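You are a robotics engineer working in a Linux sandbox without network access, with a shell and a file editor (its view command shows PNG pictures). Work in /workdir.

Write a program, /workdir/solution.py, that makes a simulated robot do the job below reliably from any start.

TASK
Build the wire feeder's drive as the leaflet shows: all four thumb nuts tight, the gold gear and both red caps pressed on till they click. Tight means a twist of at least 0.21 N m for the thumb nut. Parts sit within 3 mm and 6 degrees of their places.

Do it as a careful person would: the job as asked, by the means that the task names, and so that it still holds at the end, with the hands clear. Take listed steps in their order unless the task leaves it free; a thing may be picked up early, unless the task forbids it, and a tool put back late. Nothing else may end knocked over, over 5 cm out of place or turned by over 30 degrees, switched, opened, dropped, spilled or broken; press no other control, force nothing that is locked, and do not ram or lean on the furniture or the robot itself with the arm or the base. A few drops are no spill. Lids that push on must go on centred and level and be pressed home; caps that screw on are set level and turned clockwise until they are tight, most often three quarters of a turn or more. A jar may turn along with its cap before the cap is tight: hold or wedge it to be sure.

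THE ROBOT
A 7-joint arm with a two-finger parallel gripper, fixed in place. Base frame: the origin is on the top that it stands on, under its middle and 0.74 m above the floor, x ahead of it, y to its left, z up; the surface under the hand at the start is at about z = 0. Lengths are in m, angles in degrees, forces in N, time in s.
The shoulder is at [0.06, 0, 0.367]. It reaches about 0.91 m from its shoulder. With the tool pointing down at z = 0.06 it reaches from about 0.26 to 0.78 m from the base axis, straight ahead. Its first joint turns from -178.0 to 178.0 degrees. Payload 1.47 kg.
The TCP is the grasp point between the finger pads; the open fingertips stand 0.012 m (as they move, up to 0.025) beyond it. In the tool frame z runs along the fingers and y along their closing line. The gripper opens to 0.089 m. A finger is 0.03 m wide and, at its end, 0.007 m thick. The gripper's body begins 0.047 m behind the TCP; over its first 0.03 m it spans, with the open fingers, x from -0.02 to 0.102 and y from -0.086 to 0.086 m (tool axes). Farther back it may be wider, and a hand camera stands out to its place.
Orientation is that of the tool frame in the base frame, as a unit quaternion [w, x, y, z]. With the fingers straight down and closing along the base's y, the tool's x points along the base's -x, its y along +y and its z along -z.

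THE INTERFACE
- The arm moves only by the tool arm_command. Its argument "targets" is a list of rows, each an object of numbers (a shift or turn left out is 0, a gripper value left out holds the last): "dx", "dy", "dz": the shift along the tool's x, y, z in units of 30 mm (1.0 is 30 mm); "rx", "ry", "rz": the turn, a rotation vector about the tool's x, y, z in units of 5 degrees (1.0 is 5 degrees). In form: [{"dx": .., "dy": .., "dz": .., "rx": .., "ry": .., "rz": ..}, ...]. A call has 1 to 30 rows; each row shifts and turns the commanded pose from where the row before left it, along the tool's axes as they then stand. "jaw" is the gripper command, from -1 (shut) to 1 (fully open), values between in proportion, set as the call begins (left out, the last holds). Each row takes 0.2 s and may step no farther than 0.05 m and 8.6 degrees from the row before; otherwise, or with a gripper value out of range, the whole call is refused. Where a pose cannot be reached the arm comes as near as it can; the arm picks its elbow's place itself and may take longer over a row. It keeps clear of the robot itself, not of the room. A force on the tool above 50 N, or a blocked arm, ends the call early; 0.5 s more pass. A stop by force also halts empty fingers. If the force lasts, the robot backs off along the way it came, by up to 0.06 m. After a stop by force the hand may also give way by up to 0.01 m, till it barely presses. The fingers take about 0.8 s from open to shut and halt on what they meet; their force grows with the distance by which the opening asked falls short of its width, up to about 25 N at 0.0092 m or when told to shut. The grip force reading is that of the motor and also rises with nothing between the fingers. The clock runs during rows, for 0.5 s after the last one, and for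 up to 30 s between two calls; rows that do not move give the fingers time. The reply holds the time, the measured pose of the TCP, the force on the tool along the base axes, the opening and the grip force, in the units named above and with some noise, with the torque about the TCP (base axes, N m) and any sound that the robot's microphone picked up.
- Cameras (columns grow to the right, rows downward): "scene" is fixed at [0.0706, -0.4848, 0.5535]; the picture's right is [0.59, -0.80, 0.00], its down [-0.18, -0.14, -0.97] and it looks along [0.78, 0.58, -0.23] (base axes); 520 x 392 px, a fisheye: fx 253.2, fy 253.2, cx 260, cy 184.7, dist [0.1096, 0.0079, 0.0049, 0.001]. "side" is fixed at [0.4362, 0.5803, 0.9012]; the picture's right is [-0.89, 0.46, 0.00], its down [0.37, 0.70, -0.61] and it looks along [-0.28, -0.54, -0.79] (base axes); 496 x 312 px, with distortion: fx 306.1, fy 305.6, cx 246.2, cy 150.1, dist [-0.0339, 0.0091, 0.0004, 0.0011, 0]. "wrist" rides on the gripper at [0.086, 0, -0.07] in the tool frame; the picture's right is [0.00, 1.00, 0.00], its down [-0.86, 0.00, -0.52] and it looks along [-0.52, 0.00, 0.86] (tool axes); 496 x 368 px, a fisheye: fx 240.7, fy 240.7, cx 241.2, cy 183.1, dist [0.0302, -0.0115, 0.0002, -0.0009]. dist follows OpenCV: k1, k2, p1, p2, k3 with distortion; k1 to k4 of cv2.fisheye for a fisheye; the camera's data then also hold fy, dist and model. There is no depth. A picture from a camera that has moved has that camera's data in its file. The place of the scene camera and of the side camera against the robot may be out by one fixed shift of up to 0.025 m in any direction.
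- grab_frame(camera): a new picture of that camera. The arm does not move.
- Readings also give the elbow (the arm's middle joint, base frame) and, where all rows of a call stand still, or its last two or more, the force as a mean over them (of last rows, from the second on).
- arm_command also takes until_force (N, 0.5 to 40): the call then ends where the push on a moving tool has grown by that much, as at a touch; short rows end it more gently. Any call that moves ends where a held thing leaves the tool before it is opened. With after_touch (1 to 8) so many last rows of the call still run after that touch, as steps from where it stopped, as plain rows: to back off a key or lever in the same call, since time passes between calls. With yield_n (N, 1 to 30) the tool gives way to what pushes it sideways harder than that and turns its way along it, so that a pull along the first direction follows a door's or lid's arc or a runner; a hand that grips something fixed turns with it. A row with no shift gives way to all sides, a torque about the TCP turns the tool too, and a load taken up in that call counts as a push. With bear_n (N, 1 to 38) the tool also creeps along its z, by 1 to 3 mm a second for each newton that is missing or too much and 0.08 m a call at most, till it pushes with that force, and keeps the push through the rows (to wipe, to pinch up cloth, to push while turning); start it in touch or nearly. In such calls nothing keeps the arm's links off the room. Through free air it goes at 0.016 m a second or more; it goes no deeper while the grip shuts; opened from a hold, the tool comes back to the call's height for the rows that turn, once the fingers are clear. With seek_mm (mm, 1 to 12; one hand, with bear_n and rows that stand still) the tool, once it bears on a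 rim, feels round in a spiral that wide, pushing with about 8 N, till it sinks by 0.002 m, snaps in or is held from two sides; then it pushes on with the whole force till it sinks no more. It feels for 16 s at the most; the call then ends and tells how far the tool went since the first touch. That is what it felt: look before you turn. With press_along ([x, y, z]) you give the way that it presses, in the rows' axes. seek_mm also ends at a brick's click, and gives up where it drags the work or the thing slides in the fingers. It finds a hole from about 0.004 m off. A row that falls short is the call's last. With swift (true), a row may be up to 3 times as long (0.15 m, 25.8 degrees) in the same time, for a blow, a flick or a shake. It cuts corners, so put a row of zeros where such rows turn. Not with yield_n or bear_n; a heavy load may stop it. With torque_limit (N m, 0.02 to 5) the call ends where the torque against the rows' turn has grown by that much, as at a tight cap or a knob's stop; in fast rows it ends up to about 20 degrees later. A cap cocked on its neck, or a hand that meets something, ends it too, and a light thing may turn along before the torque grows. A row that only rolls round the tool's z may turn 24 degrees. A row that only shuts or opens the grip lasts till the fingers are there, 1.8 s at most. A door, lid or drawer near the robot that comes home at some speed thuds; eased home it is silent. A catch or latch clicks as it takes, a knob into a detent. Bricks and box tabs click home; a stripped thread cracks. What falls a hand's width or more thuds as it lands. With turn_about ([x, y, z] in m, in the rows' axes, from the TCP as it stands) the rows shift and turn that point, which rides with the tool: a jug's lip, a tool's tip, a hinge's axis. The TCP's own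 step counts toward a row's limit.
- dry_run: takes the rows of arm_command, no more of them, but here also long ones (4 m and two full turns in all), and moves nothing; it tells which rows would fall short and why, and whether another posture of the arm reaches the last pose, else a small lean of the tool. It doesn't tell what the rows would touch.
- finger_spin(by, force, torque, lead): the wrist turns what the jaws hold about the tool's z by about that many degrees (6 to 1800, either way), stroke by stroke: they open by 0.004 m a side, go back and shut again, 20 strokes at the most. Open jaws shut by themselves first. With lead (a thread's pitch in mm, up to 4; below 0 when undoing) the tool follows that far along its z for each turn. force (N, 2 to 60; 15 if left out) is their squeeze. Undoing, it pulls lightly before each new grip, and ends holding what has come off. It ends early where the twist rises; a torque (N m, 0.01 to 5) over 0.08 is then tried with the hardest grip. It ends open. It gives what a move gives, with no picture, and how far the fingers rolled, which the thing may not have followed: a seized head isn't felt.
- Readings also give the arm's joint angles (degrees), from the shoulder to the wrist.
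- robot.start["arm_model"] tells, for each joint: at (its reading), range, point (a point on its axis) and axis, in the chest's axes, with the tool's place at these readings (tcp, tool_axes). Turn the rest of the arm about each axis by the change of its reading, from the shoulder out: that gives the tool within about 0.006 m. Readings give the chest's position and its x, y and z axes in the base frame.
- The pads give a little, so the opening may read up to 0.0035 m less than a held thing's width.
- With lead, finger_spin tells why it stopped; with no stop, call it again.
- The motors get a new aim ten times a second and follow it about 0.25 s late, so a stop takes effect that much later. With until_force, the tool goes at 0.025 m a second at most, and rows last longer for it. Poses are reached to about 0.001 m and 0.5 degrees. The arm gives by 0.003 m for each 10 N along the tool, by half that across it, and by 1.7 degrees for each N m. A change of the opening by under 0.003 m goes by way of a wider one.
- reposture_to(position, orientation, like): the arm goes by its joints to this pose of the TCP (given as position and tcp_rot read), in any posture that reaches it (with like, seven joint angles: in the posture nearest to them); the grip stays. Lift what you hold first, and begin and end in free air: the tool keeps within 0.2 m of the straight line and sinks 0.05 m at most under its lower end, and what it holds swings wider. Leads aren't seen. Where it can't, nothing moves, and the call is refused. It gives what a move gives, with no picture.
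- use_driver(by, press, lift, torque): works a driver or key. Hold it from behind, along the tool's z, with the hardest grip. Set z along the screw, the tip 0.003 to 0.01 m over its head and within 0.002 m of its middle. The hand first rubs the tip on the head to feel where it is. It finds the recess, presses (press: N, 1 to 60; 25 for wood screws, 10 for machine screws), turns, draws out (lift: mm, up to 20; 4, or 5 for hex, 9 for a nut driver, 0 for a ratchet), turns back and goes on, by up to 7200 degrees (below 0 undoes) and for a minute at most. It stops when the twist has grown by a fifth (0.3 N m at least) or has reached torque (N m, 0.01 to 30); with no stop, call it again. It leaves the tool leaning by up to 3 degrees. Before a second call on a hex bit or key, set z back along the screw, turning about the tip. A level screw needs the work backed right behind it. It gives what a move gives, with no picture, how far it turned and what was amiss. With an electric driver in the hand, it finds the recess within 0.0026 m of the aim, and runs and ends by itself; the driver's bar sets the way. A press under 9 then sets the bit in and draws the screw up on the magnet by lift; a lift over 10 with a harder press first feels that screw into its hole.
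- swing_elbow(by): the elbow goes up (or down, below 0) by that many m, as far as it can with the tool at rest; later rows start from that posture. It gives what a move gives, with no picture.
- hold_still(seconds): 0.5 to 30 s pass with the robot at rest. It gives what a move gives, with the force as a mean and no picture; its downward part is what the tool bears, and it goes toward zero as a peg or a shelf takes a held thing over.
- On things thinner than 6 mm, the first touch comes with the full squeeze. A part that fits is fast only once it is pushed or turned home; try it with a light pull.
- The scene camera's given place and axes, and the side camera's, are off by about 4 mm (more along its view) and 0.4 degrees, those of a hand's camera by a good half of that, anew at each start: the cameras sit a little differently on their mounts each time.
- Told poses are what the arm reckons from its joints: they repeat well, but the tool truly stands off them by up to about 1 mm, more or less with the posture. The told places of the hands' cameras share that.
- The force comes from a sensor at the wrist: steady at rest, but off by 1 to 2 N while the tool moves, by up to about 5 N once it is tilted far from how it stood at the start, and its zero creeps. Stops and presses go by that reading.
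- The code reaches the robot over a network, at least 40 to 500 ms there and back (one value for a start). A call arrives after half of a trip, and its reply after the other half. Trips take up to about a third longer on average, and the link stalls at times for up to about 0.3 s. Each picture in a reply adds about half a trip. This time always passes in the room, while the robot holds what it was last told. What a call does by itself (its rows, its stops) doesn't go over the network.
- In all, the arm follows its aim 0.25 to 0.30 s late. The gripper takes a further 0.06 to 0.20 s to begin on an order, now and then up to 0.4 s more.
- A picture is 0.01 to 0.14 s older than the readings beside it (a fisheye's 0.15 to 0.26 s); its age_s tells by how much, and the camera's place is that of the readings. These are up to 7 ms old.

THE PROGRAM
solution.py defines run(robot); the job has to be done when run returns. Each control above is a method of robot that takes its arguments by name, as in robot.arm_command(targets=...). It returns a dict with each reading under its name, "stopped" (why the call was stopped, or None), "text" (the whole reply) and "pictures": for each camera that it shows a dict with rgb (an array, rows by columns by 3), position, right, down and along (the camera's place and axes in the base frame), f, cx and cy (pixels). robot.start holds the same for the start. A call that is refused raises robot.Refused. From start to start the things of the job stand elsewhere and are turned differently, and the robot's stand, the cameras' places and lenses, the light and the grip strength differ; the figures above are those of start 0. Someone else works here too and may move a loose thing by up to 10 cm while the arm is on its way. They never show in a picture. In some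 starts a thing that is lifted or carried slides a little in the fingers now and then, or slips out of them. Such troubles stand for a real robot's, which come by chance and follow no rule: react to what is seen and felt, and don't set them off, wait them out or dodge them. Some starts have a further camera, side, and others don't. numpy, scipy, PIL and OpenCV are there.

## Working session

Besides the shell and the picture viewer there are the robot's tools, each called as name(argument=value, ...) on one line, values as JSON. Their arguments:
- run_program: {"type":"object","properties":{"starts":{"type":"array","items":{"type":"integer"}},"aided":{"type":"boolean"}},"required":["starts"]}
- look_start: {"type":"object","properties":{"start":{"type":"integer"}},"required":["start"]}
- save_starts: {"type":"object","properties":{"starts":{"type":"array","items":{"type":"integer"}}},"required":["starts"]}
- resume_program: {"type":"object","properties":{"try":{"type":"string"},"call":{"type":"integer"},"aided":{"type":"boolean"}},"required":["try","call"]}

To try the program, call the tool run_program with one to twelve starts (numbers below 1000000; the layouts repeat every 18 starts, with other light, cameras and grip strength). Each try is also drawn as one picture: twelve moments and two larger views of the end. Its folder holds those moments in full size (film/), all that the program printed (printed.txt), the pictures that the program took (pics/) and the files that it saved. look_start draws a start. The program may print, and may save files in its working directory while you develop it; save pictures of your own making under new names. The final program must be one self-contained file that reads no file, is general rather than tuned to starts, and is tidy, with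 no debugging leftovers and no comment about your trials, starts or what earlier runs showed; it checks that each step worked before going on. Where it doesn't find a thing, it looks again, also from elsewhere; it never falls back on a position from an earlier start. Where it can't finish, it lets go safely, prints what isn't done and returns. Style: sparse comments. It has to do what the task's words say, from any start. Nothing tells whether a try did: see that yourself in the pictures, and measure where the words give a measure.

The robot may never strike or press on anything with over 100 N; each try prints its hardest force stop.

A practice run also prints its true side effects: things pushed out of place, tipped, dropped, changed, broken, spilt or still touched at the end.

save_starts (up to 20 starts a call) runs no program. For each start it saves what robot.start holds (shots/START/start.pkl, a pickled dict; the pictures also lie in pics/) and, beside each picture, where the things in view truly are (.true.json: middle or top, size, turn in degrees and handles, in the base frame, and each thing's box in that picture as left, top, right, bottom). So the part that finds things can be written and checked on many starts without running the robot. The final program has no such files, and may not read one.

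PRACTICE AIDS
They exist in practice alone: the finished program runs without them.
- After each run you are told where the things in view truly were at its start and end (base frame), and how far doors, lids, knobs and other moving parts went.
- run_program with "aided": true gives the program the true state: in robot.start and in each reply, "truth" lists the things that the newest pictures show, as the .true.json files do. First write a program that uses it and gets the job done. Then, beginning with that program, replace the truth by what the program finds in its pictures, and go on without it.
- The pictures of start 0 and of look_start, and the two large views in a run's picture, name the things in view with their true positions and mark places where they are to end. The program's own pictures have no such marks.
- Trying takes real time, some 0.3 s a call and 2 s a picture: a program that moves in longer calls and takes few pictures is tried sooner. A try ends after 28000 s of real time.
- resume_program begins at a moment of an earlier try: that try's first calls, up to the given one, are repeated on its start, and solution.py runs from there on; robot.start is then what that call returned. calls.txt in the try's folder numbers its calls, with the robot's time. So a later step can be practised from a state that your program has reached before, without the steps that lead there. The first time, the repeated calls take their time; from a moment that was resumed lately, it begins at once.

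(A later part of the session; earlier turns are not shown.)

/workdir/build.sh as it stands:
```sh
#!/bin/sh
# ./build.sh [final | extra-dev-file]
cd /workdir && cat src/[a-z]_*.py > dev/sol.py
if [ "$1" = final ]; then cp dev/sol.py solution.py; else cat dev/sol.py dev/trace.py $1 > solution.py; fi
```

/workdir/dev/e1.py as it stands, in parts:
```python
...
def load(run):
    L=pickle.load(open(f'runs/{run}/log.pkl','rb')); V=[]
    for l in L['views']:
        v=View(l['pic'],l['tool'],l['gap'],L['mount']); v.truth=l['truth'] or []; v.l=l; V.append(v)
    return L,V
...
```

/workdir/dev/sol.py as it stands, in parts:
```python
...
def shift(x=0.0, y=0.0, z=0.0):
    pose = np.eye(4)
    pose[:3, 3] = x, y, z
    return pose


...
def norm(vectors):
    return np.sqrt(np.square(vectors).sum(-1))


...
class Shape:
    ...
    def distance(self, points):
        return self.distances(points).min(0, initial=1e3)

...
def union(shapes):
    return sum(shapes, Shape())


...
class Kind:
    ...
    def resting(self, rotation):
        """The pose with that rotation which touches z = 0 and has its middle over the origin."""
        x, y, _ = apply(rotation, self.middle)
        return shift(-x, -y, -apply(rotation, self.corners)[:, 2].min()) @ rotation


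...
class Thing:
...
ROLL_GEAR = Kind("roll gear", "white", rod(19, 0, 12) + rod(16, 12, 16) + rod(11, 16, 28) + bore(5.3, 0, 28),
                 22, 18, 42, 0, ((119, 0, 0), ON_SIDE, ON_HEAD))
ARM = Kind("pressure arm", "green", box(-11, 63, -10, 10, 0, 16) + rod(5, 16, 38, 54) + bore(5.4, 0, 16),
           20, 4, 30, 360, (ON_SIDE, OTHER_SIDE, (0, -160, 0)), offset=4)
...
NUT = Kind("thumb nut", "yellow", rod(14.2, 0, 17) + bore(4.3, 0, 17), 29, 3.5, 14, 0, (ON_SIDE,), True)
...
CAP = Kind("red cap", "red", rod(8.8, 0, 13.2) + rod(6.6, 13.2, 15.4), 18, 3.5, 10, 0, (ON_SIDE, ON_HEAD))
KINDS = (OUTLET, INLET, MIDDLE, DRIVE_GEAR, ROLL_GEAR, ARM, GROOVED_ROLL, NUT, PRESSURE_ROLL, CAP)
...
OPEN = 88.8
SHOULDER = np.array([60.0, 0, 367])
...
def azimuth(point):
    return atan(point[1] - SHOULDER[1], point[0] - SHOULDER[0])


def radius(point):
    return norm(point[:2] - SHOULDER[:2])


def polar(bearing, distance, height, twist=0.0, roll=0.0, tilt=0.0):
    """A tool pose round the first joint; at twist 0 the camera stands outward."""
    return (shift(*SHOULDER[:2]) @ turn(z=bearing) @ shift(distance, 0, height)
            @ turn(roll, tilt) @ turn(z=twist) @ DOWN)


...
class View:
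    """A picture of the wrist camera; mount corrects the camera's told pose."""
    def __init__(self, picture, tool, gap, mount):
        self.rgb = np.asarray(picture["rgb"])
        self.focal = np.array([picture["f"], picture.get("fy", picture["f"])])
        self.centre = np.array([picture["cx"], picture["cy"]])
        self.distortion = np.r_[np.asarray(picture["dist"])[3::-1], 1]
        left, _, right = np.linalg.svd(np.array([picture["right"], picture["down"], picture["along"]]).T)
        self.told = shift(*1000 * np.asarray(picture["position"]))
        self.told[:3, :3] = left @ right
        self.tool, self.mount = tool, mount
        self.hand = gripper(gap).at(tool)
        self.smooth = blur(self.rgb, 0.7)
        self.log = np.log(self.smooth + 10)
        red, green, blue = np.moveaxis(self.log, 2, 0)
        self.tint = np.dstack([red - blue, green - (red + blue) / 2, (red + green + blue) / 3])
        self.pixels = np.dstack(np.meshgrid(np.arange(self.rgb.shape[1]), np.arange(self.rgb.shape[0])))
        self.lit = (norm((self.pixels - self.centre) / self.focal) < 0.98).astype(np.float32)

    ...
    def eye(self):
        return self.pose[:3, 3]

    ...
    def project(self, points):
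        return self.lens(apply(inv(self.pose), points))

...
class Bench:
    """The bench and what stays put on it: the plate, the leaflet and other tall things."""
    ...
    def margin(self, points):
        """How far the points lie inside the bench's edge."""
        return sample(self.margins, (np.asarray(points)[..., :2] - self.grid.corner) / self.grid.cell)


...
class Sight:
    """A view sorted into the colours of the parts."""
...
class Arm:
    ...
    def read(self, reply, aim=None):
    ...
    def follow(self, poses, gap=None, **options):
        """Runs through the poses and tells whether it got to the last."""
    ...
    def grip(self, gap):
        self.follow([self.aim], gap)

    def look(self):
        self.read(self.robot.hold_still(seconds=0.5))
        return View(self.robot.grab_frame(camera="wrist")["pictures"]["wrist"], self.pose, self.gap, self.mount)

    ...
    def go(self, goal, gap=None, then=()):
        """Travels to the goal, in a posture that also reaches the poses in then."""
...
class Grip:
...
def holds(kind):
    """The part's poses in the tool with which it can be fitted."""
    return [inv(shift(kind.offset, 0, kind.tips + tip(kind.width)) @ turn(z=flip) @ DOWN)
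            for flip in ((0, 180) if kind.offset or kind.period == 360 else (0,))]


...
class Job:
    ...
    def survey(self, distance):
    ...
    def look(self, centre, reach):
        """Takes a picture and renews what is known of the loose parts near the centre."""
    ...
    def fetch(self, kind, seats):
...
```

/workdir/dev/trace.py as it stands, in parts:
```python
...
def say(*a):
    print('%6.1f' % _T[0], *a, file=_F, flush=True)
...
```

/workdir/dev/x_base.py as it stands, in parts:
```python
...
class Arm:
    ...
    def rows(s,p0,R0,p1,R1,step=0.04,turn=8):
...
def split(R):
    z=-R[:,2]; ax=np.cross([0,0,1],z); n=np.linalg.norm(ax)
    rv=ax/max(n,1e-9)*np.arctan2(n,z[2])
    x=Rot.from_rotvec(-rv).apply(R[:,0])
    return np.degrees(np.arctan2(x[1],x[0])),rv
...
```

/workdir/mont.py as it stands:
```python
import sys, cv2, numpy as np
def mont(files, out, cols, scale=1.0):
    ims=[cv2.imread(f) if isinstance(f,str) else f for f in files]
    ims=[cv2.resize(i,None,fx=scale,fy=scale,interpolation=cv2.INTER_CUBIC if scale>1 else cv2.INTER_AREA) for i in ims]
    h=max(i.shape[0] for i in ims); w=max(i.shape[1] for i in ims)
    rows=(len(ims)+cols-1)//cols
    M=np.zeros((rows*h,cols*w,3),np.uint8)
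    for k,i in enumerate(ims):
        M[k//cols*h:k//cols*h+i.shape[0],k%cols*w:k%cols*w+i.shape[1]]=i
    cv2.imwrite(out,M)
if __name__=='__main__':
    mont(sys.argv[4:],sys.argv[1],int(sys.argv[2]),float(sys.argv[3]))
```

View /workdir/runs/016_start6/film.png

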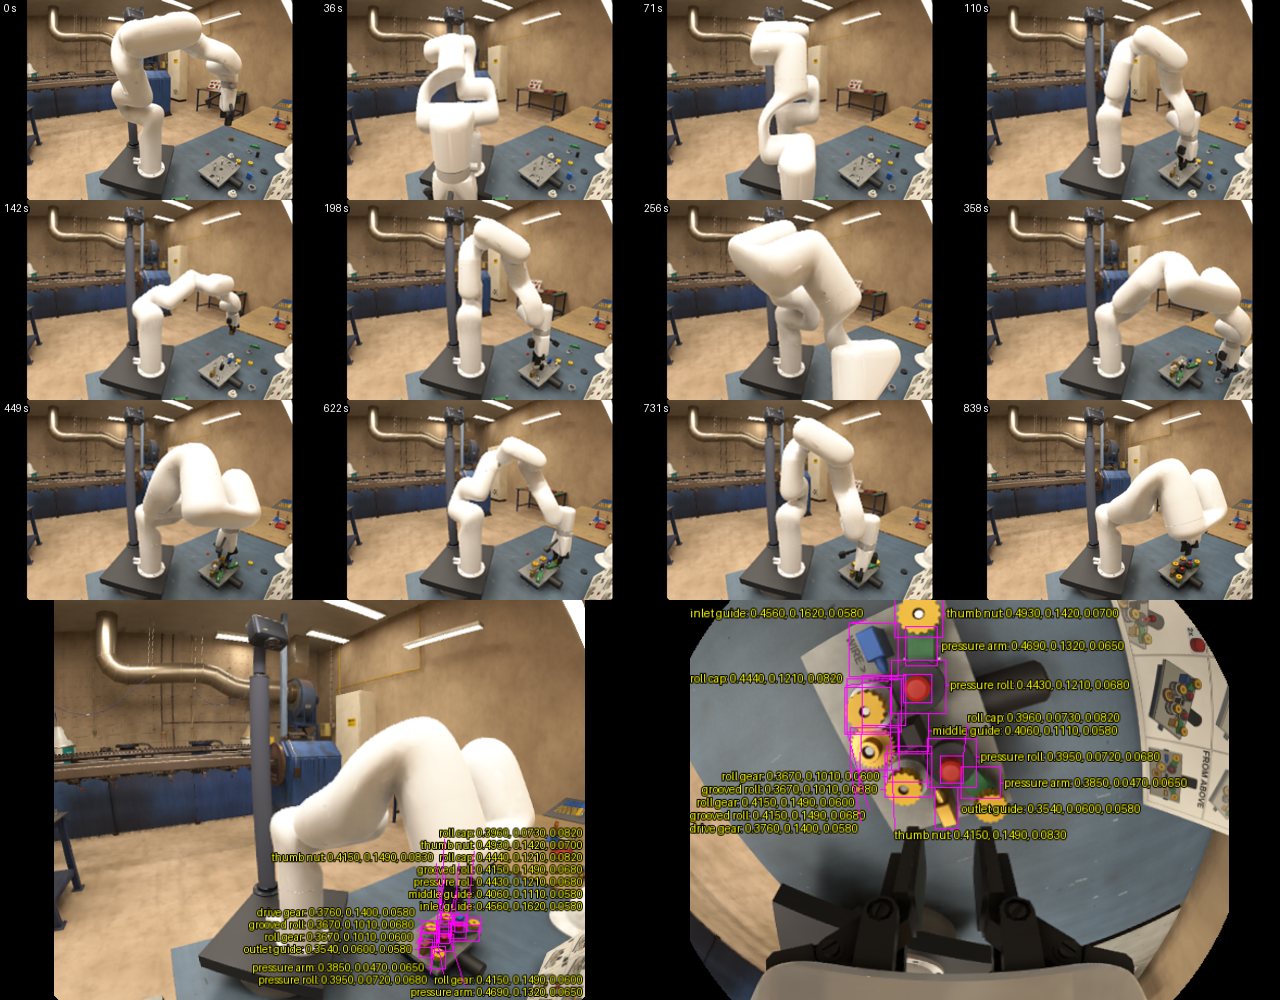

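```bash
cd /workdir; grep -v '^      ' runs/016_start6/out.txt | cut -c1-210 > /tmp/o6; sed -n '/step 10/,/step 11/p' /tmp/o6 | tail -n +12; grep -B4 -A14 -m1 TROUBLE runs/016_start6/out.txt | cut -c1-190;  grep -E 'seated|load \[|plate shift|touch' /tmp/o6 | sed 's/^ *[0-9.]* //; s/goal.*plate//' | tr '\n' ' ' | sed 's/load/\nload/g'
```

```text
 403.6 load [0.9 0. ]
 403.6 goal [414.  149.2 102.4] plate shift [0.17, 0.37, 0.02]
 407.0 #239 arm 13 rz-200 {'jaw': -1.0} [415.8 148.8 130.9] F [0.7, -1.1, -0.6] Tz -0.01 gap 28.6/27.7 [-62, 53, 82, 141, -69, 57, -165]   
 408.8 #240 arm 4 rz0 {'until_force': 5} [415.3 150.1 110.7] F [0.3, -0.8, 0.5] Tz -0.01 gap 28.6/28.0 [-59, 53, 78, 140, -72, 55, -164] row 4: the force on the tool changed by as much a  
 408.8 touch at 8.3
 413.4 #241 arm 20 rz360 {'torque_limit': 0.12, 'jaw': -1.0} [414.8 150.  109.1] F [0.1, -0.4, -3.2] Tz -0.03 gap 28.6/27.6 [-10, 13, 30, 146, -18, 23, 161]   
 414.4 #242 arm 1 rz0 {'until_force': 3} [414.8 150.1 109.1] F [-1.0, -1.1, -0.2] Tz -0.02 gap 28.6/28.1 [-10, 13, 30, 146, -18, 23, 161] row 1: the force on the tool changed by as much a  
 419.2 #243 arm 20 rz-360 {'jaw': -0.21} [415.1 149.3 112.9] F [0.5, -0.8, -0.6] Tz -0.03 gap 35.4/0.0 [-59, 52, 78, 140, -71, 55, -164]   
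 424.2 #244 arm 20 rz360 {'torque_limit': 0.1, 'jaw': -0.48} [414.3 149.3 110.9] F [-2.2, -0.6, -0.2] Tz 0.01 gap 28.6/15.9 [-10, 13, 30, 146, -16, 24, 159]   
 429.2 #245 arm 20 rz-360 {'jaw': -0.21} [415.  149.7 111.8] F [0.3, -0.6, -0.6] Tz -0.02 gap 34.7/0.0 [-59, 53, 78, 140, -72, 55, -164]   
 434.2 #246 arm 20 rz360 {'torque_limit': 0.1, 'jaw': -0.48} [414.6 149.7 109.9] F [-1.8, -0.8, -0.1] Tz -0.04 gap 28.6/16.2 [-9, 13, 29, 146, -16, 23, 159]   
 439.2 #247 arm 20 rz-360 {'jaw': -0.21} [415.1 149.6 109.9] F [0.4, -0.8, -0.1] Tz -0.02 gap 34.7/0.1 [-59, 53, 77, 140, -72, 55, -164]   
 444.4 #248 arm 20 rz360 {'torque_limit': 0.1, 'jaw': -0.48} [414.5 149.3 108.3] F [-1.7, -1.2, -0.3] Tz 0.01 gap 28.6/16.4 [-10, 14, 30, 146, -18, 23, 161]   
 449.4 #249 arm 20 rz-360 {'jaw': -0.21} [414.9 150.  108.1] F [0.5, -0.6, -0.2] Tz -0.01 gap 34.3/0.1 [-58, 53, 77, 140, -72, 55, -163]   
 454.6 #250 arm 20 rz360 {'torque_limit': 0.1, 'jaw': -0.48} [414.5 149.5 105.9] F [-1.8, -0.9, -0.1] Tz -0.04 gap 28.6/16.2 [-9, 14, 29, 146, -17, 23, 160]   
 459.6 #251 arm 20 rz-360 {'jaw': -0.21} [415.4 149.8 107.5] F [0.4, -0.3, 0.2] Tz -0.01 gap 34.3/0.2 [-58, 53, 77, 140, -73, 55, -163]   
 464.9 #252 arm 20 rz360 {'torque_limit': 0.1, 'jaw': -0.48} [414.8 149.8 105.1] F [-0.3, 0.0, -0.2] Tz -0.07 gap 27.9/15.8 [-11, 14, 31, 146, -19, 23, 159] row 20: the torque grew by the amount asked; the   
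 467.5 #253 arm 8 rz-90 {'jaw': -0.21} [414.9 149.5 104.9] F [0.5, -1.1, -0.1] Tz -0.02 gap 35.4/0.0 [-29, 19, 47, 145, -34, 26, 79]   
 468.5 #254 arm 1 rz0 {'jaw': -1.0} [415.  149.6 104.9] F [0.8, -0.2, -0.1] Tz -0.01 gap 27.9/27.8 [-29, 19, 47, 145, -34, 26, 79]   
 471.1 #255 arm 27 rz90 {'torque_limit': 0.29, 'jaw': -1.0} [415.  149.3 104.9] F [0.5, -1.0, 0.6] Tz -0.09 gap 27.9/27.9 [-26, 18, 44, 145, -30, 25, 90] row 8: the torque grew by the amount asked; the c  
 472.1 #256 arm 1 rz0 {'jaw': -0.21} [415.  149.4 104.8] F [0.2, -0.6, -0.2] Tz -0.01 gap 34.7/0.1 [-26, 18, 44, 145, -30, 25, 90]   
 473.1 #257 arm 2 rz0  [415.  149.5 155.1] F [0.3, -0.8, -0.3] Tz -0.02 gap 34.7/0.1 [-36, 6, 58, 146, -10, 31, 75]   
 473.1 ===== step 11 thumb nut 0.1s [([18.0, 322.0, 102.0, -3.0], -10.0)]
 295.1 #170 arm 1 rz-0 {'jaw': -0.5} [735.9 388.7  89.2] F [0.4, 0.2, 0.6] Tz -0.04 gap 21.8/0.2 [9, 71, 32, 64, -50, 25, 19]   
 297.8 #171 arm 5 rz0 {'until_force': 5} [756.5 403.3  47.3] F [0.5, 0.4, 0.2] Tz -0.04 gap 21.8/0.1 [15, 84, 33, 46, -46, 28, 12]   
 299.0 #172 arm 1 rz0 {'jaw': -1.0} [756.5 403.1  47.2] F [0.7, 0.2, 0.4] Tz -0.03 gap 9.9/27.7 [15, 84, 33, 46, -46, 28, 12]   
 300.2 #173 arm 2 rz0  [736.2 387.9 100.2] F [0.8, 0.2, 0.4] Tz -0.02 gap 0.0/22.8 [8, 70, 33, 65, -51, 26, 20]   
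 300.2 TROUBLE the pressure arm slipped out of the fingers
 300.2 ===== step 7 pressure arm 0.0s [([5.0, 316.0, 75.0, 62.0], -9.4), ([5.0, 316.0, 75.0, -118.0], -8.8)]
 302.1 #174 arm 6 rz4 {'jaw': 1.0} [562.9 289.4 210.5] F [0.5, 0.3, 0.1] Tz -0.04 gap 88.7/0.0 [-10, 23, 36, 125, -54, 10, 42]   
 303.2 #176 pic 29
 303.2 found 0.3s 
         pressure arm [718.3 358.4  10. ] yaw -24 lean 90 sc 0.69 
         grooved roll [659.8 349.6   6. ] yaw 0 lean 0 sc 0.86
 303.2 grip 0.1s pressure arm [718.3 358.4  10. ] yaw -24 lean 90 sc 0.69 ([26.0, 753.0, 35.0, 40.0, 29.0, -34.0], 10.3, 'slanted')
 306.2 #177 arm 8 rz-30 {'jaw': -0.5} [723.2 297.2  70.8] F [0.7, 0.7, 0.8] Tz 0.0 gap 22.1/0.1 [-24, 86, 59, 80, -49, 19, -39]   
 307.3 #179 pic 30
 307.3 found 0.3s 
         pressure arm [719.2 358.1  10. ] yaw -24 lean 90 sc 0.76 
         grooved roll [660.5 349.    6. ] yaw 0 lean 0 sc 0.88
 307.3 grip 0.1s pressure arm [719.2 358.1  10. ] yaw -24 lean 90 sc 0.76 ([26.0, 753.0, 35.0, 40.0, 29.0, -34.0], 10.3, 'slanted')
 308.8 #180 arm 1 rz0 {'jaw': -0.5} [722.5 297.5  69.3] F [0.5, 0.6, 0.6] Tz 0.0 gap 22.1/0.0 [-24, 86, 59, 80, -49, 19, -39]   

load [-0.5  0. ]  shift [-0.33, -0.27, -0.18] touch at 0.3 seated [-0.2  0.5  0.3] 
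load [-2. -0.]  shift [-0.13, -0.36, -0.13] touch at 7.5 seated [0.4 0.  0.6] 
load [-0.4  0. ]  shift [0.1, -0.16, -0.02] touch at 0.1 seated [ 0.2 -0.1  0.1] 
load [0.3 0. ]  shift [-0.36, -0.24, -0.32] touch at 19.1 seated [0.8 0.9 0.6] 
load [-0.2  0. ]  shift [-0.01, -0.39, -0.02] touch at 0.1 seated [-0.   0.1  0.1] 
load [0.2 0. ]  shift [-0.51, -0.6, -0.18] touch at 27.4 seated [ 0.8  1.6 -0.3] 
load [-2.  0.]  shift [0.53, 0.05, 0.54] touch at 15.4 seated [-0.8  0.5 -0.5] 
load [1.6 0. ]  shift [-0.01, -0.49, -0.02] touch at -0.2 seated [ 0.2  0.6 -0.2] 
load [0.7 0. ]  shift [0.23, 0.31, 0.16] touch at -0.1 seated [ 0.7  0.7 -0.1] 
load [0.2 0. ]  shift [-0.21, -0.04, 0.03] touch at 0.2 seated [1.  0.2 0.2] 
load [0.9 0. ]  shift [0.17, 0.37, 0.02] touch at 8.3 
load [-1.1 -0. ]  shift [-0.28, -0.5, -0.07] touch at 13.9 
load [-0.2 -0. ]  shift [0.4, -0.23, 0.33] touch at 7.5 
load [-0.5 -0. ]  shift [-0.31, -0.23, -0.19] touch at 7.4 
load [1.1 0. ]  shift [0.29, -0.52, -0.32] touch at 0.4 seated [0.9 0.  0.4] 
load [-0.2 -0. ]  shift [0.09, -0.57, -0.03] touch at -0.2 seated [ 0.5  0.2 -0.2] 
load [ 0.2 -0. ]  shift [-0.05, -0.53, -0.02] touch at 0.1 seated [-0.   0.1  0.1] 
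load [-0.9  0. ]  shift [-0.02, -0.34, 0.3] touch at 8.2 seated [0.4 0.8 0.1] 
```

```bash
cd /workdir && sed -n '/step 5/,$p' runs/016_start2/out.txt | cut -c1-170 | head -50; grep -m1 -A20 'found' runs/016_start2/out.txt | grep -E 'gear|roll'
```

```text
 210.8 ===== step 5 roll gear 0.0s [([-1.0, 272.0, 89.0, -4.0], -10.0)]
 213.3 #107 arm 8 rz-20 {'jaw': 1.0} [558.1 228.3 209.2] F [0.9, -0.9, -0.3] Tz 0.0 gap 88.9/0.1 [8, 20, 18, 113, -9, 42, 6]   
 214.7 #109 pic 22
 214.7 found 0.4s 
         red cap [554.8  69.4   7.7] yaw -0 lean 0 sc 0.68 
         thumb nut [514.7  39.6   8.5] yaw -0 lean 0 sc 0.49 
         roll gear [529.7 215.2  16.4] yaw -61 lean 119 sc 0.65 
         grooved roll [669.2 353.    6. ] yaw 0 lean 0 sc 0.71
 214.7 grip 0.1s roll gear [529.7 215.2  16.4] yaw -61 lean 119 sc 0.65 ([25.0, 497.0, 27.0, -0.0, -0.0, -60.0], 17.0, 'slanted')
 218.8 #110 arm 10 rz0 {'jaw': -0.23} [471.7 188.6  52.1] F [2.3, 0.3, 2.1] Tz 0.08 gap 33.8/0.1 [44, 66, -17, 143, 3, -86, 20]   
 220.1 #112 pic 23
 220.1 found 0.2s 
         roll gear [531.1 212.1  16.4] yaw 85 lean 119 sc 0.60
 220.1 grip 0.7s roll gear [531.1 212.1  16.4] yaw 85 lean 119 sc 0.60 ([24.0, 518.0, 31.0, -34.0, 23.0, 33.0], 18.0, 'slanted')
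 226.2 #113 arm 17 rz45 {'jaw': 0.13} [565.1 204.9  69. ] F [-1.1, 0.1, -1.6] Tz 0.03 gap 50.2/0.1 [-4, 76, 41, 53, -20, 96, 37]   
 229.2 #114 arm 6 rz-0 {'until_force': 5} [534.1 210.7  31.1] F [-1.0, 0.4, -1.6] Tz 0.05 gap 50.2/0.1 [-8, 75, 42, 66, -22, 86, 39]   
 231.2 #115 arm 1 rz0 {'jaw': -1.0} [533.8 210.8  31.6] F [-0.9, 0.2, -1.3] Tz 0.04 gap 39.1/22.0 [-8, 75, 42, 66, -22, 86, 39]   
 232.6 #116 arm 2 rz-0  [564.8 204.9  79.5] F [-1.2, 0.3, -1.9] Tz 0.05 gap 39.1/21.1 [-5, 75, 42, 54, -20, 96, 38]   
 236.8 #117 arm 17 rz78  [576.  194.2  51.1] F [-0.2, 0.2, 1.1] Tz 0.01 gap 39.1/21.3 [35, 62, 8, 82, -62, 81, 148]   
 239.1 #118 arm 4 rz-0 {'until_force': 4} [574.4 195.   24.8] F [-0.8, 0.3, 1.2] Tz 0.07 gap 39.1/21.7 [35, 66, 7, 80, -62, 80, 149] row 4: the force on the tool changed 
 240.5 #119 arm 1 rz0 {'jaw': -0.01} [574.2 194.6  24.8] F [-0.5, 0.1, 1.0] Tz 0.04 gap 44.1/0.1 [35, 66, 7, 80, -62, 80, 149]   
 241.8 #120 arm 2 rz0  [560.5 235.1  49.6] F [-0.6, 0.0, 1.0] Tz 0.05 gap 44.1/0.2 [39, 65, 9, 76, -59, 85, 148]   
 241.8 ===== step 5 roll gear 0.0s [([-1.0, 272.0, 89.0, -4.0], -10.0)]
 241.8 grip 0.1s roll gear [580.  180.   19.5] yaw 18 lean 20 sc 1.00 ([18.0, 553.0, 47.0, -62.0, 13.0, 7.0], 1.3, 'slanted')
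 245.5 #121 arm 13 rz-33 {'jaw': -0.23} [593.4 165.8  95.1] F [-0.1, 0.1, -0.5] Tz 0.01 gap 33.8/0.1 [-21, 51, 41, 96, -24, 53, 70]   
 246.8 #123 pic 24
 246.8 found 0.2s 
         roll gear [578.  182.3  16.4] yaw -157 lean 119 sc 0.50
 246.8 grip 0.1s roll gear [578.  182.3  16.4] yaw -157 lean 119 sc 0.50 ([21.0, 547.0, 27.0, -84.0, -60.0, -7.0], 17.8, 'slanted')
 251.4 #124 arm 13 rz24 {'jaw': -0.23} [548.7 238.   51.7] F [0.1, -0.1, 1.0] Tz -0.02 gap 33.8/0.0 [40, 59, 8, 88, -65, 79, 150]   
 254.2 #125 arm 5 rz0 {'until_force': 5} [569.2 200.1  26.8] F [-0.5, 0.3, 2.0] Tz 0.02 gap 34.6/0.4 [37, 61, 6, 89, -68, 74, 150]   
 255.6 #126 arm 1 rz0 {'jaw': -1.0} [569.6 200.4  27.3] F [-0.1, -0.1, 1.3] Tz 0.0 gap 0.0/16.6 [37, 61, 6, 89, -68, 74, 150]   
 257.3 #127 arm 1 rz0 {'jaw': -0.23} [569.6 200.4  27.3] F [-0.1, 0.2, 1.4] Tz -0.01 gap 33.8/0.0 [37, 61, 6, 89, -68, 74, 150]   
 258.5 #128 arm 2 rz0  [548.6 238.4  52.3] F [-0.1, 0.0, 1.2] Tz -0.01 gap 33.8/0.1 [39, 59, 9, 88, -66, 79, 150]   
 258.5 TROUBLE the fingers didn't get the roll gear
 258.5 ===== step 5 roll gear 0.0s [([-1.0, 272.0, 89.0, -4.0], -10.0)]
 262.8 #129 arm 16 rz-78 {'jaw': 1.0} [608.1 188.9 210.2] F [0.6, 0.1, 0.2] Tz 0.0 gap 88.9/0.1 [-20, 30, 44, 109, -30, 42, 20]   
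 264.1 #131 pic 25
 264.1 found 0.2s 
         red cap [554.8  69.7   7.7] yaw 0 lean 0 sc 0.71 
         thumb nut [515.   40.3   8.5] yaw -0 lean 0 sc 0.66 
         roll gear [589.7 163.2  16.4] yaw -148 lean 119 sc 0.60
 264.1 grip 0.1s roll gear [589.7 163.2  16.4] yaw -148 lean 119 sc 0.60 ([19.0, 551.0, 27.0, -82.0, -59.0, -8.0], 17.8, 'slanted')
 269.1 #132 arm 15 rz78 {'jaw': -0.23} [559.9 219.6  51. ] F [-0.3, -0.1, 1.2] Tz 0.02 gap 33.4/0.0 [38, 58, 8, 89, -66, 77, 149]   
 270.5 #134 pic 26
 270.5 found 0.2s 
         red cap [554.8  68.7   7.7] yaw 0 lean 0 sc 0.72 
         roll gear [590.  162.5  16.4] yaw -152 lean 119 sc 0.69
 270.5 grip 0.1s roll gear [590.  162.5  16.4] yaw -152 lean 119 sc 0.69 ([19.0, 552.0, 27.0, -86.0, -60.0, -5.0], 17.8, 'slanted')
 272.5 #135 arm 1 rz2 {'jaw': -0.23} [563.5 220.3  51.1] F [-0.9, 0.1, 0.7] Tz 0.08 gap 33.4/0.1 [38, 61, 8, 84, -63, 80, 148]   
         drive gear [640.8 254.1  12. ] yaw -0 lean 0 sc 0.55 
         roll gear [531.2 216.6  14. ] yaw -0 lean 0 sc 0.46 
         roll gear [ 292.2 -390.9   14. ] yaw -0 lean 0 sc 0.45 
         pressure roll [ -42.6 -221.3    6. ] yaw -0 lean 0 sc 0.73 
         grooved roll [669.6 353.5   6. ] yaw 0 lean 0 sc 0.65 
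         pressure roll [277.5 162.3   6. ] yaw -0 lean 0 sc 0.69 
         grooved roll [ 426.  -162.9    6. ] yaw 0 lean 0 sc 0.78 
```

```bash
cd /workdir && grep -n -E 'pic |(gear|roll|guide) \[5[23][0-9]\.[0-9 ] +2[012]' runs/016_start2/out.txt | grep -B1 -E 'gear|roll|guide' | head -20; cat >> dev/tl.py <<'E'
def loadrun(run):
    L=pickle.load(open(glob.glob(f'/workdir/runs/{run}/log.pkl')[0],'rb')); V=[]
    for l in L['views']:
        v=View(l['pic'],l['tool'],l['gap'],L['mount']); v.truth=l['truth'] or []; v.l=l; V.append(v)
    return L,V
def crop(im,view,point,half=40,out=240,scale=1):
    u,v=view.project(np.array([point],float))[0]*scale; h=half*scale*view.focal[0]/norm(view.eye-point)
    M=np.array([[out/2/h,0,out/2-u*out/2/h],[0,out/2/h,out/2-v*out/2/h]]); 
    if im.ndim==2: im=np.dstack([np.uint8(255*np.clip(im,0,1))]*3)
    return cv2.warpAffine(im,M,(out,out),flags=cv2.INTER_CUBIC)
E
cat > dev/e6.py <<'E'
from tl import *
L,V=loadrun('016_start2'); b=Bench(V[:9]); rows=[]
for i in (6,14,22,23):
    v=V[i]; s=Sight(v,b.tint,b.fixed); p=np.array([531,217,14.])
    rows.append(np.hstack([crop(x,v,p,50) for x in (v.rgb[...,::-1],s.layers['white'],s.unlike,s.light/2+.5,s.layers['black'])]))
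cv2.imwrite('/tmp/a.png',np.vstack(rows))
E
OPENBLAS_NUM_THREADS=1 python3 dev/e6.py
```

```text
30:  75.1 #42 pic 11
44:         roll gear [531.2 216.6  14. ] yaw -0 lean 0 sc 0.46 
--
77: 117.2 #59 pic 14
81:         grooved roll [531.2 216.3   6. ] yaw 0 lean 0 sc 0.61 
--
158: 214.7 #109 pic 22
162:         roll gear [529.7 215.2  16.4] yaw -61 lean 119 sc 0.65 
164: 214.7 grip 0.1s roll gear [529.7 215.2  16.4] yaw -61 lean 119 sc 0.65 ([25.0, 497.0, 27.0, -0.0, -0.0, -60.0], 17.0, 'slanted')
166: 220.1 #112 pic 23
168:         roll gear [531.1 212.1  16.4] yaw 85 lean 119 sc 0.60
169: 220.1 grip 0.7s roll gear [531.1 212.1  16.4] yaw 85 lean 119 sc 0.60 ([24.0, 518.0, 31.0, -34.0, 23.0, 33.0], 18.0, 'slanted')
```

View /tmp/a.png

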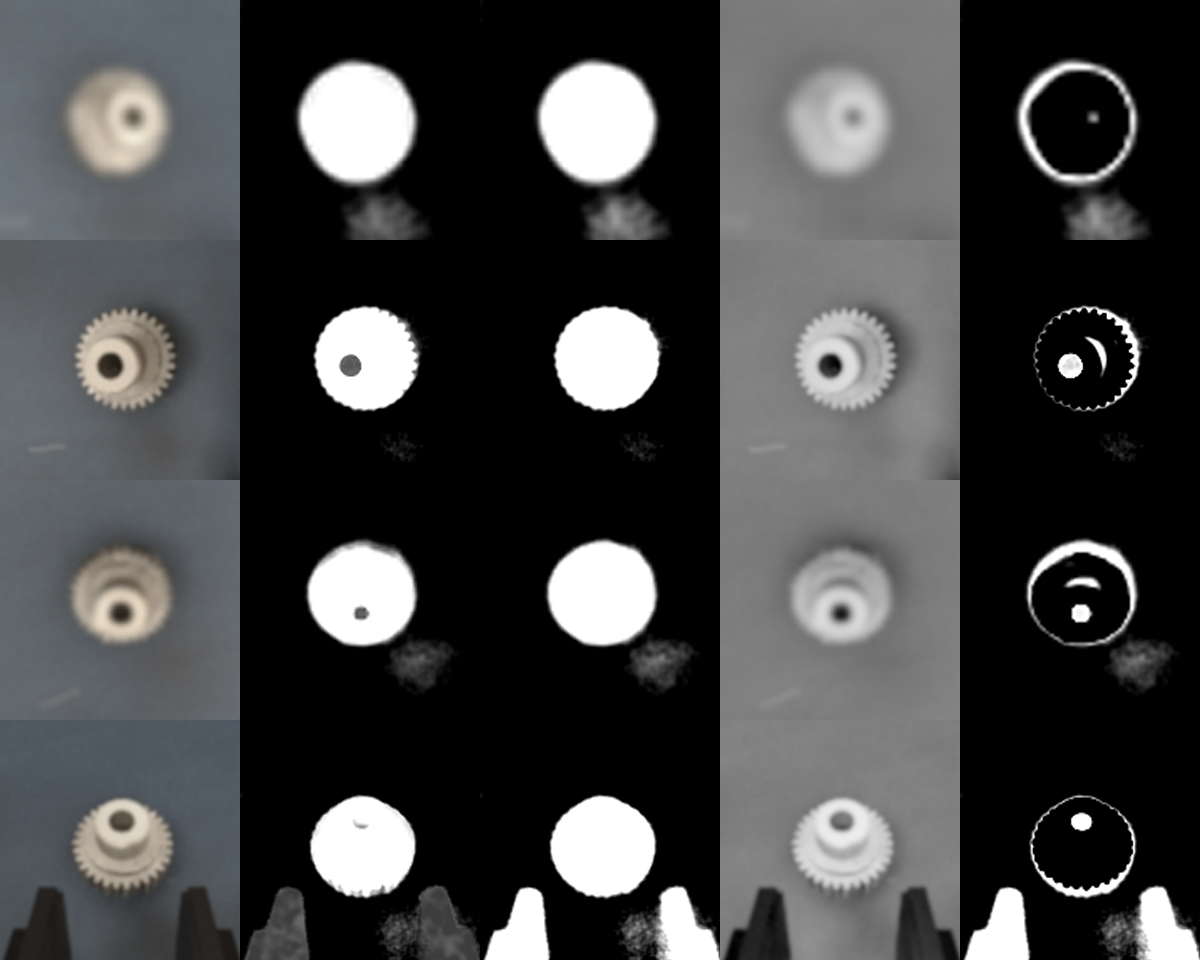

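```bash
cd /workdir && python3 - <<'E'
import pickle
L=pickle.load(open('runs/016_start6/log.pkl','rb'))
for t in L['views'][30]['truth']:
    if t['name']=='pressure arm': print(t)
E
sed -n '/#180 /,/step 8/p' runs/016_start6/out.txt | cut -c1-170 | grep -v -E 'pic|found' | head -24
cat > dev/t2.py <<'E'
def DEV(job):
    arm = job.arm; job.survey(400); rng = np.random.default_rng(int(arm.robot.start['position'][0] * 1e4))
    for kind in KINDS + (CAP, ROLL_GEAR, ARM, NUT):
        try:
            cands = [t for t in job.loose if t.kind is kind and 270 < radius(t.middle) < 690 and t.score < 0.99]
            if not cands: continue
            keep = job.loose; job.leads = []; job.search = lambda k: cands[:1]
            job.fetch(kind, [Grip(None, h, kind.width, 0, np.eye(4)) for h in holds(kind)])
            spots = job.bench.spots
            free = np.minimum((job.standing + union(t.shape for t in job.loose)).distance(spots + (0, 0, 10)), job.bench.margin(spots))
            r = norm(spots[:, :2] - SHOULDER[:2]); spot = spots[np.argmax(free - 9 * np.maximum(0, abs(r - 450) - 130))]
            tilt = rng.choice([-25, -45]); z = rng.uniform(90, 150)
            arm.go(polar(azimuth(spot), radius(spot), z, rng.choice([0, 45, 90]), 0, tilt))
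            arm.load = None; arm.grip(OPEN); arm.follow([arm.aim] * 3)
            say('DROP', kind.name, spot, z, tilt)
            for twist, h in ((0, 200), (-60, 95)):
                arm.go(polar(azimuth(spot), max(270, radius(spot)), h, twist)); arm.look()
                T = [t for t in arm.robot.truth if t['name'] == kind.name.replace('red', 'roll') and norm(1000 * np.array(t['centre']) - spot) < 120]
                if T: spot = 1000 * np.array(min(T, key=lambda t: norm(1000 * np.array(t['centre']) - spot))['centre'])
            job.loose.append(Thing(kind, shift(*spot[:2]) @ kind.resting(np.eye(4))))
            job.look = lambda c, r: cands and [t for t in job.loose if norm(t.middle - c) < 5]
        except job.troubles as e:
            arm.load = None
E
./build.sh dev/t2.py
```

```text
{'name': 'pressure arm', 'centre': [0.72, 0.358, 0.01], 'size': [0.074, 0.02, 0.038], 'yaw': -24.0, 'tilt': 90, 'foot_top_z': [0.0, 0.02]}
{'name': 'pressure arm', 'centre': [0.469, 0.132, 0.065], 'size': [0.074, 0.02, 0.038], 'yaw': -156.0, 'tilt': 0, 'foot_top_z': [0.046, 0.084]}
 308.8 #180 arm 1 rz0 {'jaw': -0.5} [722.5 297.5  69.3] F [0.5, 0.6, 0.6] Tz 0.0 gap 22.1/0.0 [-24, 86, 59, 80, -49, 19, -39]   
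 311.4 #181 arm 5 rz0 {'until_force': 5} [737.2 330.7  34.7] F [0.5, 0.5, 0.4] Tz -0.01 gap 22.1/0.1 [-15, 93, 59, 68, -47, 20, -42]   
 312.6 #182 arm 1 rz0 {'jaw': -1.0} [737.2 330.3  34.7] F [0.6, 0.3, 0.7] Tz -0.03 gap 9.9/27.8 [-15, 93, 59, 68, -47, 20, -42]   
 313.7 #183 arm 2 rz0  [723.  297.   79.5] F [0.4, 0.7, -0.3] Tz -0.03 gap 9.9/27.5 [-25, 86, 61, 81, -51, 20, -38]   
 318.4 #184 arm 20 rz135  [530.6 305.7  65.5] F [0.2, 0.1, -0.3] Tz 0.02 gap 9.9/28.5 [-17, 63, 45, 96, -3, 48, 71]   
 320.3 #185 arm 4 rz0 {'until_force': 4} [530.6 304.9  40.4] F [0.2, 0.3, 0.6] Tz 0.03 gap 9.9/28.4 [-16, 66, 44, 94, -4, 46, 70] row 4: the force on the tool changed by 
 321.3 #186 arm 1 rz0 {'jaw': -0.64} [530.6 304.9  40.3] F [0.2, 0.4, 0.2] Tz 0.04 gap 16.0/0.0 [-16, 66, 44, 94, -4, 46, 70]   
 322.4 #187 arm 2 rz0  [549.4 278.8  79.2] F [-0.2, 0.5, 0.2] Tz 0.01 gap 16.0/0.1 [-19, 62, 45, 93, -3, 52, 70]   
 322.4 ===== step 7 pressure arm 0.0s [([5.0, 316.0, 75.0, 62.0], -9.4), ([5.0, 316.0, 75.0, -118.0], -8.8)]
 322.4 grip 0.0s pressure arm [540.  340.   19.8] yaw -145 lean 5 sc 1.00 ([35.0, 610.0, 30.0, -0.0, -5.0, 0.0], -8.8, '')
 326.1 #188 arm 15 rz-90 {'jaw': -0.28} [555.4 357.6  79.6] F [0.8, -0.3, -0.5] Tz -0.02 gap 32.0/0.0 [7, 56, 39, 89, -48, 54, 29]   
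         pressure arm [539.7 338.6  19. ] yaw -146 lean 0 sc 0.81
 327.2 grip 0.0s pressure arm [539.7 338.6  19. ] yaw -146 lean 0 sc 0.81 ([35.0, 609.0, 29.0, -2.0, -0.0, 0.0], -8.8, '')
 329.5 #191 arm 1 rz2 {'jaw': -0.28} [557.  351.2  79.5] F [0.3, -0.4, -0.5] Tz -0.01 gap 32.0/0.0 [3, 56, 41, 90, -45, 52, 27]   
 332.9 #192 arm 6 rz-0 {'until_force': 5} [557.5 350.3  28.7] F [0.4, -0.1, -0.2] Tz -0.01 gap 32.0/0.1 [5, 62, 38, 88, -47, 47, 28]   
 334.1 #193 arm 1 rz0 {'jaw': -1.0} [557.4 350.4  28.8] F [0.2, -0.1, -0.1] Tz -0.01 gap 20.1/27.9 [5, 62, 38, 88, -47, 47, 28]   
 339.7 #194 arm 24 rz147  [375.8  26.7 118.8] F [0.3, -0.3, -1.2] Tz -0.01 gap 20.1/27.8 [-26, 0, 31, 160, 1, 21, 117]   
 340.8 load [1.6 0. ]
 340.8 goal [375.9  28.3  74.8] plate shift [-0.01, -0.49, -0.02]
 343.7 #197 arm 6 rz0 {'until_force': 5} [376.1  28.9  74.6] F [0.3, -0.2, -0.1] Tz -0.02 gap 20.1/28.3 [-25, 12, 24, 158, -26, 11, 137] row 6: the force on the tool chan
 343.7 touch at -0.2
 343.7 seated [ 0.2  0.6 -0.2]
 344.9 #198 arm 1 rz0 {'jaw': -0.41} [376.1  28.9  74.5] F [0.5, -0.3, -0.6] Tz -0.01 gap 25.5/0.0 [-25, 12, 24, 158, -26, 11, 137]   
 345.9 #199 arm 2 rz0  [376.4  29.  125.3] F [0.7, -0.2, -0.3] Tz -0.01 gap 25.5/0.1 [-33, -2, 39, 160, 4, 21, 115]   
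```

run_program(starts=[20,31], aided=true)

```text
start 20: the program ran to its end; ended at 404 s after 204 calls; force stops 0; side effects: none; picture: runs/017_start20/film.png
truly, at the start (base frame, m): inlet guide middle [0.622, 0.155, 0.02], turned -63.0 degrees; middle guide middle [0.515, 0.135, 0.02], turned -131.0 degrees; outlet guide middle [0.313, -0.311, 0.02], turned 11.0 degrees; roll gear middle [0.531, 0.217, 0.014], turned 86.0 degrees; grooved roll middle [0.67, 0.354, 0.006], turned -25.0 degrees; pressure arm middle [0.356, -0.142, 0.019], turned 70.0 degrees; pressure roll middle [0.278, 0.163, 0.006], turned -50.0 degrees; roll gear middle [0.291, -0.39, 0.014], turned 14.0 degrees; grooved roll middle [0.425, -0.163, 0.006], turned -130.0 degrees; pressure arm middle [0.218, -0.122, 0.019], turned -161.0 degrees; pressure roll middle [-0.044, -0.22, 0.006], turned 86.0 degrees; drive gear middle [0.642, 0.254, 0.012], turned -77.0 degrees; roll cap middle [0.555, 0.07, 0.008], turned 163.0 degrees; thumb nut middle [0.515, 0.041, 0.009], turned -24.0 degrees; thumb nut middle [0.327, 0.222, 0.009], turned 62.0 degrees; roll cap middle [0.083, -0.226, 0.008], turned 36.0 degrees
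truly, at the end (base frame, m): inlet guide middle [0.537, 0.515, 0.007], turned -13.0 degrees; middle guide middle [0.098, -0.338, 0.007], turned 105.0 degrees; outlet guide middle [0.313, -0.311, 0.02], turned 11.0 degrees; roll gear middle [0.597, 0.199, 0.014], turned 109.0 degrees; grooved roll middle [0.67, 0.354, 0.006], turned -25.0 degrees; pressure arm middle [0.422, -0.375, 0.019], turned 113.0 degrees; pressure roll middle [-0.043, -0.46, 0.006], turned 157.0 degrees; roll gear middle [0.267, -0.512, 0.014], turned 7.0 degrees; grooved roll middle [0.148, -0.477, 0.006], turned -174.0 degrees; pressure arm middle [0.218, -0.122, 0.019], turned -161.0 degrees; pressure roll middle [-0.044, -0.22, 0.006], turned 86.0 degrees; drive gear middle [0.646, 0.255, 0.012], turned -80.0 degrees; roll cap middle [0.691, 0.007, 0.008], turned -10.0 degrees; thumb nut middle [0.414, 0.239, 0.009], turned 100.0 degrees; thumb nut middle [0.327, 0.222, 0.009], turned 62.0 degrees; roll cap middle [0.083, -0.226, 0.008], turned 36.0 degrees
sim 404 s, real 390 s, 204 calls

start 31: the program ran to its end; ended at 422 s after 199 calls; force stops 0; side effects: none; picture: runs/017_start31/film.png
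truly, at the start (base frame, m): inlet guide middle [0.509, 0.018, 0.02], turned 41.0 degrees; middle guide middle [0.565, -0.036, 0.02], turned 54.0 degrees; outlet guide middle [0.217, -0.155, 0.02], turned 32.0 degrees; roll gear middle [0.648, 0.324, 0.014], turned -122.0 degrees; grooved roll middle [0.402, 0.167, 0.006], turned -124.0 degrees; pressure arm middle [0.425, 0.311, 0.019], turned 142.0 degrees; pressure roll middle [0.577, 0.056, 0.006], turned -98.0 degrees; roll gear middle [0.335, -0.222, 0.014], turned 43.0 degrees; grooved roll middle [0.015, -0.325, 0.006], turned 159.0 degrees; pressure arm middle [0.288, -0.41, 0.019], turned 135.0 degrees; pressure roll middle [0.39, -0.16, 0.006], turned 151.0 degrees; drive gear middle [0.584, 0.226, 0.012], turned 87.0 degrees; roll cap middle [0.441, -0.069, 0.008], turned 79.0 degrees; thumb nut middle [0.52, 0.131, 0.009], turned 98.0 degrees; thumb nut middle [0.497, -0.08, 0.009], turned 88.0 degrees; roll cap middle [0.274, -0.257, 0.008], turned -156.0 degrees
truly, at the end (base frame, m): inlet guide middle [0.512, 0.014, 0.02], turned 46.0 degrees; middle guide middle [0.281, 0.299, 0.007], turned -21.0 degrees; outlet guide middle [0.217, -0.155, 0.02], turned 32.0 degrees; roll gear middle [0.055, -0.475, 0.014], turned 154.0 degrees; grooved roll middle [0.197, -0.684, 0.006], turned -100.0 degrees; pressure arm middle [0.471, 0.338, 0.01], turned -54.0 degrees; pressure roll middle [0.163, -0.329, 0.006], turned -170.0 degrees; roll gear middle [0.464, 0.454, 0.014], turned 30.0 degrees; grooved roll middle [0.015, -0.325, 0.006], turned 159.0 degrees; pressure arm middle [0.428, -0.431, 0.013], turned 59.0 degrees; pressure roll middle [0.39, -0.16, 0.006], turned 151.0 degrees; drive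 gear middle [-0.113, -0.254, 0.012], turned -5.0 degrees; roll cap middle [0.44, -0.069, 0.008], turned 79.0 degrees; thumb nut middle [0.788, 0.242, 0.014], turned -48.0 degrees; thumb nut middle [0.497, -0.08, 0.009], turned 88.0 degrees; roll cap middle [0.422, 0.201, 0.008], turned -11.0 degrees
sim 421 s, real 415 s, 199 calls
```

```bash
cd /workdir && grep -h -E 'TROUBLE' -B2 runs/017_*/out.txt | cut -c1-170; cat > dev/e7.py <<'E'
from tl import *
import re
ims=[]
for run in ('017_start20','017_start31'):
    L,V=loadrun(run); txt=open(f'runs/{run}/out.txt').read()
    for m in re.finditer(r'DROP (.*?) \[(.*?)\] ([\d.]+) (-?\d+).*?pic (\d+)',txt,re.S):
        spot=np.array(m[2].split(),float); i=int(m[5]); nm=m[1].replace('red','roll')
        T=[t for t in V[i].truth+V[min(i+1,len(V)-1)].truth if t['name']==nm]; t=min(T,key=lambda t:norm(1000*np.array(t['centre'])-spot),default=None)
        c=1000*np.array(t['centre']) if t else spot
        print(run[-2:],i,m[1],'h %.0f'%float(m[3]),m[4],'moved %.0f'%norm(c-spot),t and (t.get('tilt'),t['foot_top_z']))
        if norm(c-spot)>120: c=spot
        v=V[min(i+1,len(V)-1)]; ims.append(crop(v.rgb[...,::-1],v,c,45,180))
while len(ims)%7: ims.append(0*ims[0])
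cv2.imwrite('/tmp/a.png',np.vstack([np.hstack(ims[i:i+7]) for i in range(0,len(ims),7)]))
E
OPENBLAS_NUM_THREADS=1 python3 dev/e7.py
```

```text
         roll gear [ 290.4 -390.2   14. ] yaw 0 lean 0 sc 0.67
  95.3 grip 0.0s outlet guide [ 312.9 -311.    19.8] yaw -171 lean 0 sc 0.73 ([-50.0, 404.0, 47.0, -120.0, 0.0, 0.0], 1.2, '')
  95.3 TROUBLE the outlet guide isn't where it was
--
 174.1 #90 arm 1 rz0 {'jaw': -1.0} [640.4 252.8  38.2] F [0.1, 0.2, 0.0] Tz 0.01 gap 19.4/27.9 [-2, 63, 36, 80, -43, 50, 26]   
 176.3 #91 arm 30 rz47  [515.3 198.1  96.2] F [0.2, -0.2, -0.3] Tz 0.01 gap 0.0/22.6 [-18, 37, 42, 120, -42, 38, 32] row 7: the held thing left the tool; the commande  
 176.3 TROUBLE the drive gear slipped out of the fingers
--
  91.6 #45 arm 5 rz0 {'until_force': 5} [505.9  13.7  46.8] F [0.0, 0.1, 0.2] Tz 0.0 gap 26.4/0.1 [-25, 33, 23, 131, -35, 22, -15]   
  93.1 #46 arm 1 rz0 {'jaw': -1.0} [505.9  13.7  47. ] F [0.0, 0.2, 0.3] Tz 0.0 gap 13.9/28.4 [-25, 33, 23, 131, -35, 22, -15]   
  93.1 TROUBLE the arm found no way
--
 271.8 #126 arm 6 rz0 {'until_force': 5} [ 471.7 -173.4   28.6] F [-0.2, 0.2, 0.1] Tz 0.0 gap 40.9/0.1 [-44, 35, 17, 130, -31, 19, -20]   
 273.3 #127 arm 1 rz0 {'jaw': -1.0} [ 471.5 -173.3   28.5] F [-0.2, 0.2, 0.1] Tz 0.0 gap 28.1/27.4 [-44, 35, 17, 130, -31, 19, -20]   
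 273.3 TROUBLE the arm found no way
--
 310.3 #143 arm 5 rz0 {'until_force': 5} [440.9 -69.7  28.6] F [-0.2, 0.4, 0.3] Tz 0.0 gap 24.1/0.0 [-44, 32, 26, 139, -52, 17, 69]   
 311.8 #144 arm 1 rz0 {'jaw': -1.0} [440.9 -69.7  28.5] F [-0.4, 0.0, 0.2] Tz 0.0 gap 18.0/27.9 [-44, 32, 26, 139, -52, 17, 69]   
 311.8 TROUBLE the arm found no way
20 16 inlet guide h 126 -45 moved 129 (90, [0.0, 0.014])
20 18 middle guide h 147 -45 moved 66 (90, [0.0, 0.014])
20 20 roll gear h 103 -25 moved 20 (0, [0.0, 0.028])
20 22 pressure arm h 117 -45 moved 71 (0, [0.0, 0.038])
20 24 grooved roll h 92 -25 moved 20 (0, [0.0, 0.012])
20 26 thumb nut h 147 -45 moved 123 (0, [0.0, 0.017])
20 28 pressure roll h 120 -45 moved 122 (180, [0.0, 0.012])
20 30 red cap h 124 -25 moved 117 (0, [0.0, 0.015])
20 32 roll gear h 97 -45 moved 29 (0, [0.0, 0.028])
20 34 thumb nut h 96 -25 moved 47 (180, [0.0, 0.017])
31 14 middle guide h 100 -25 moved 40 (90, [0.0, 0.014])
31 16 drive gear h 127 -25 moved 30 (0, [0.0, 0.024])
31 18 roll gear h 106 -25 moved 21 (0, [0.0, 0.028])
31 20 pressure arm h 145 -25 moved 129 (90, [0.003, 0.023])
31 22 grooved roll h 118 -45 moved 130 (180, [0.0, 0.012])
31 24 pressure roll h 123 -25 moved 11 (0, [0.0, 0.012])
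31 26 red cap h 139 -25 moved 82 (0, [0.0, 0.015])
31 28 roll gear h 139 -45 moved 48 (180, [0.0, 0.028])
31 30 pressure arm h 111 -25 moved 79 (90, [0.0, 0.02])
31 32 thumb nut h 149 -45 moved 206 (88, [-0.003, 0.032])
```

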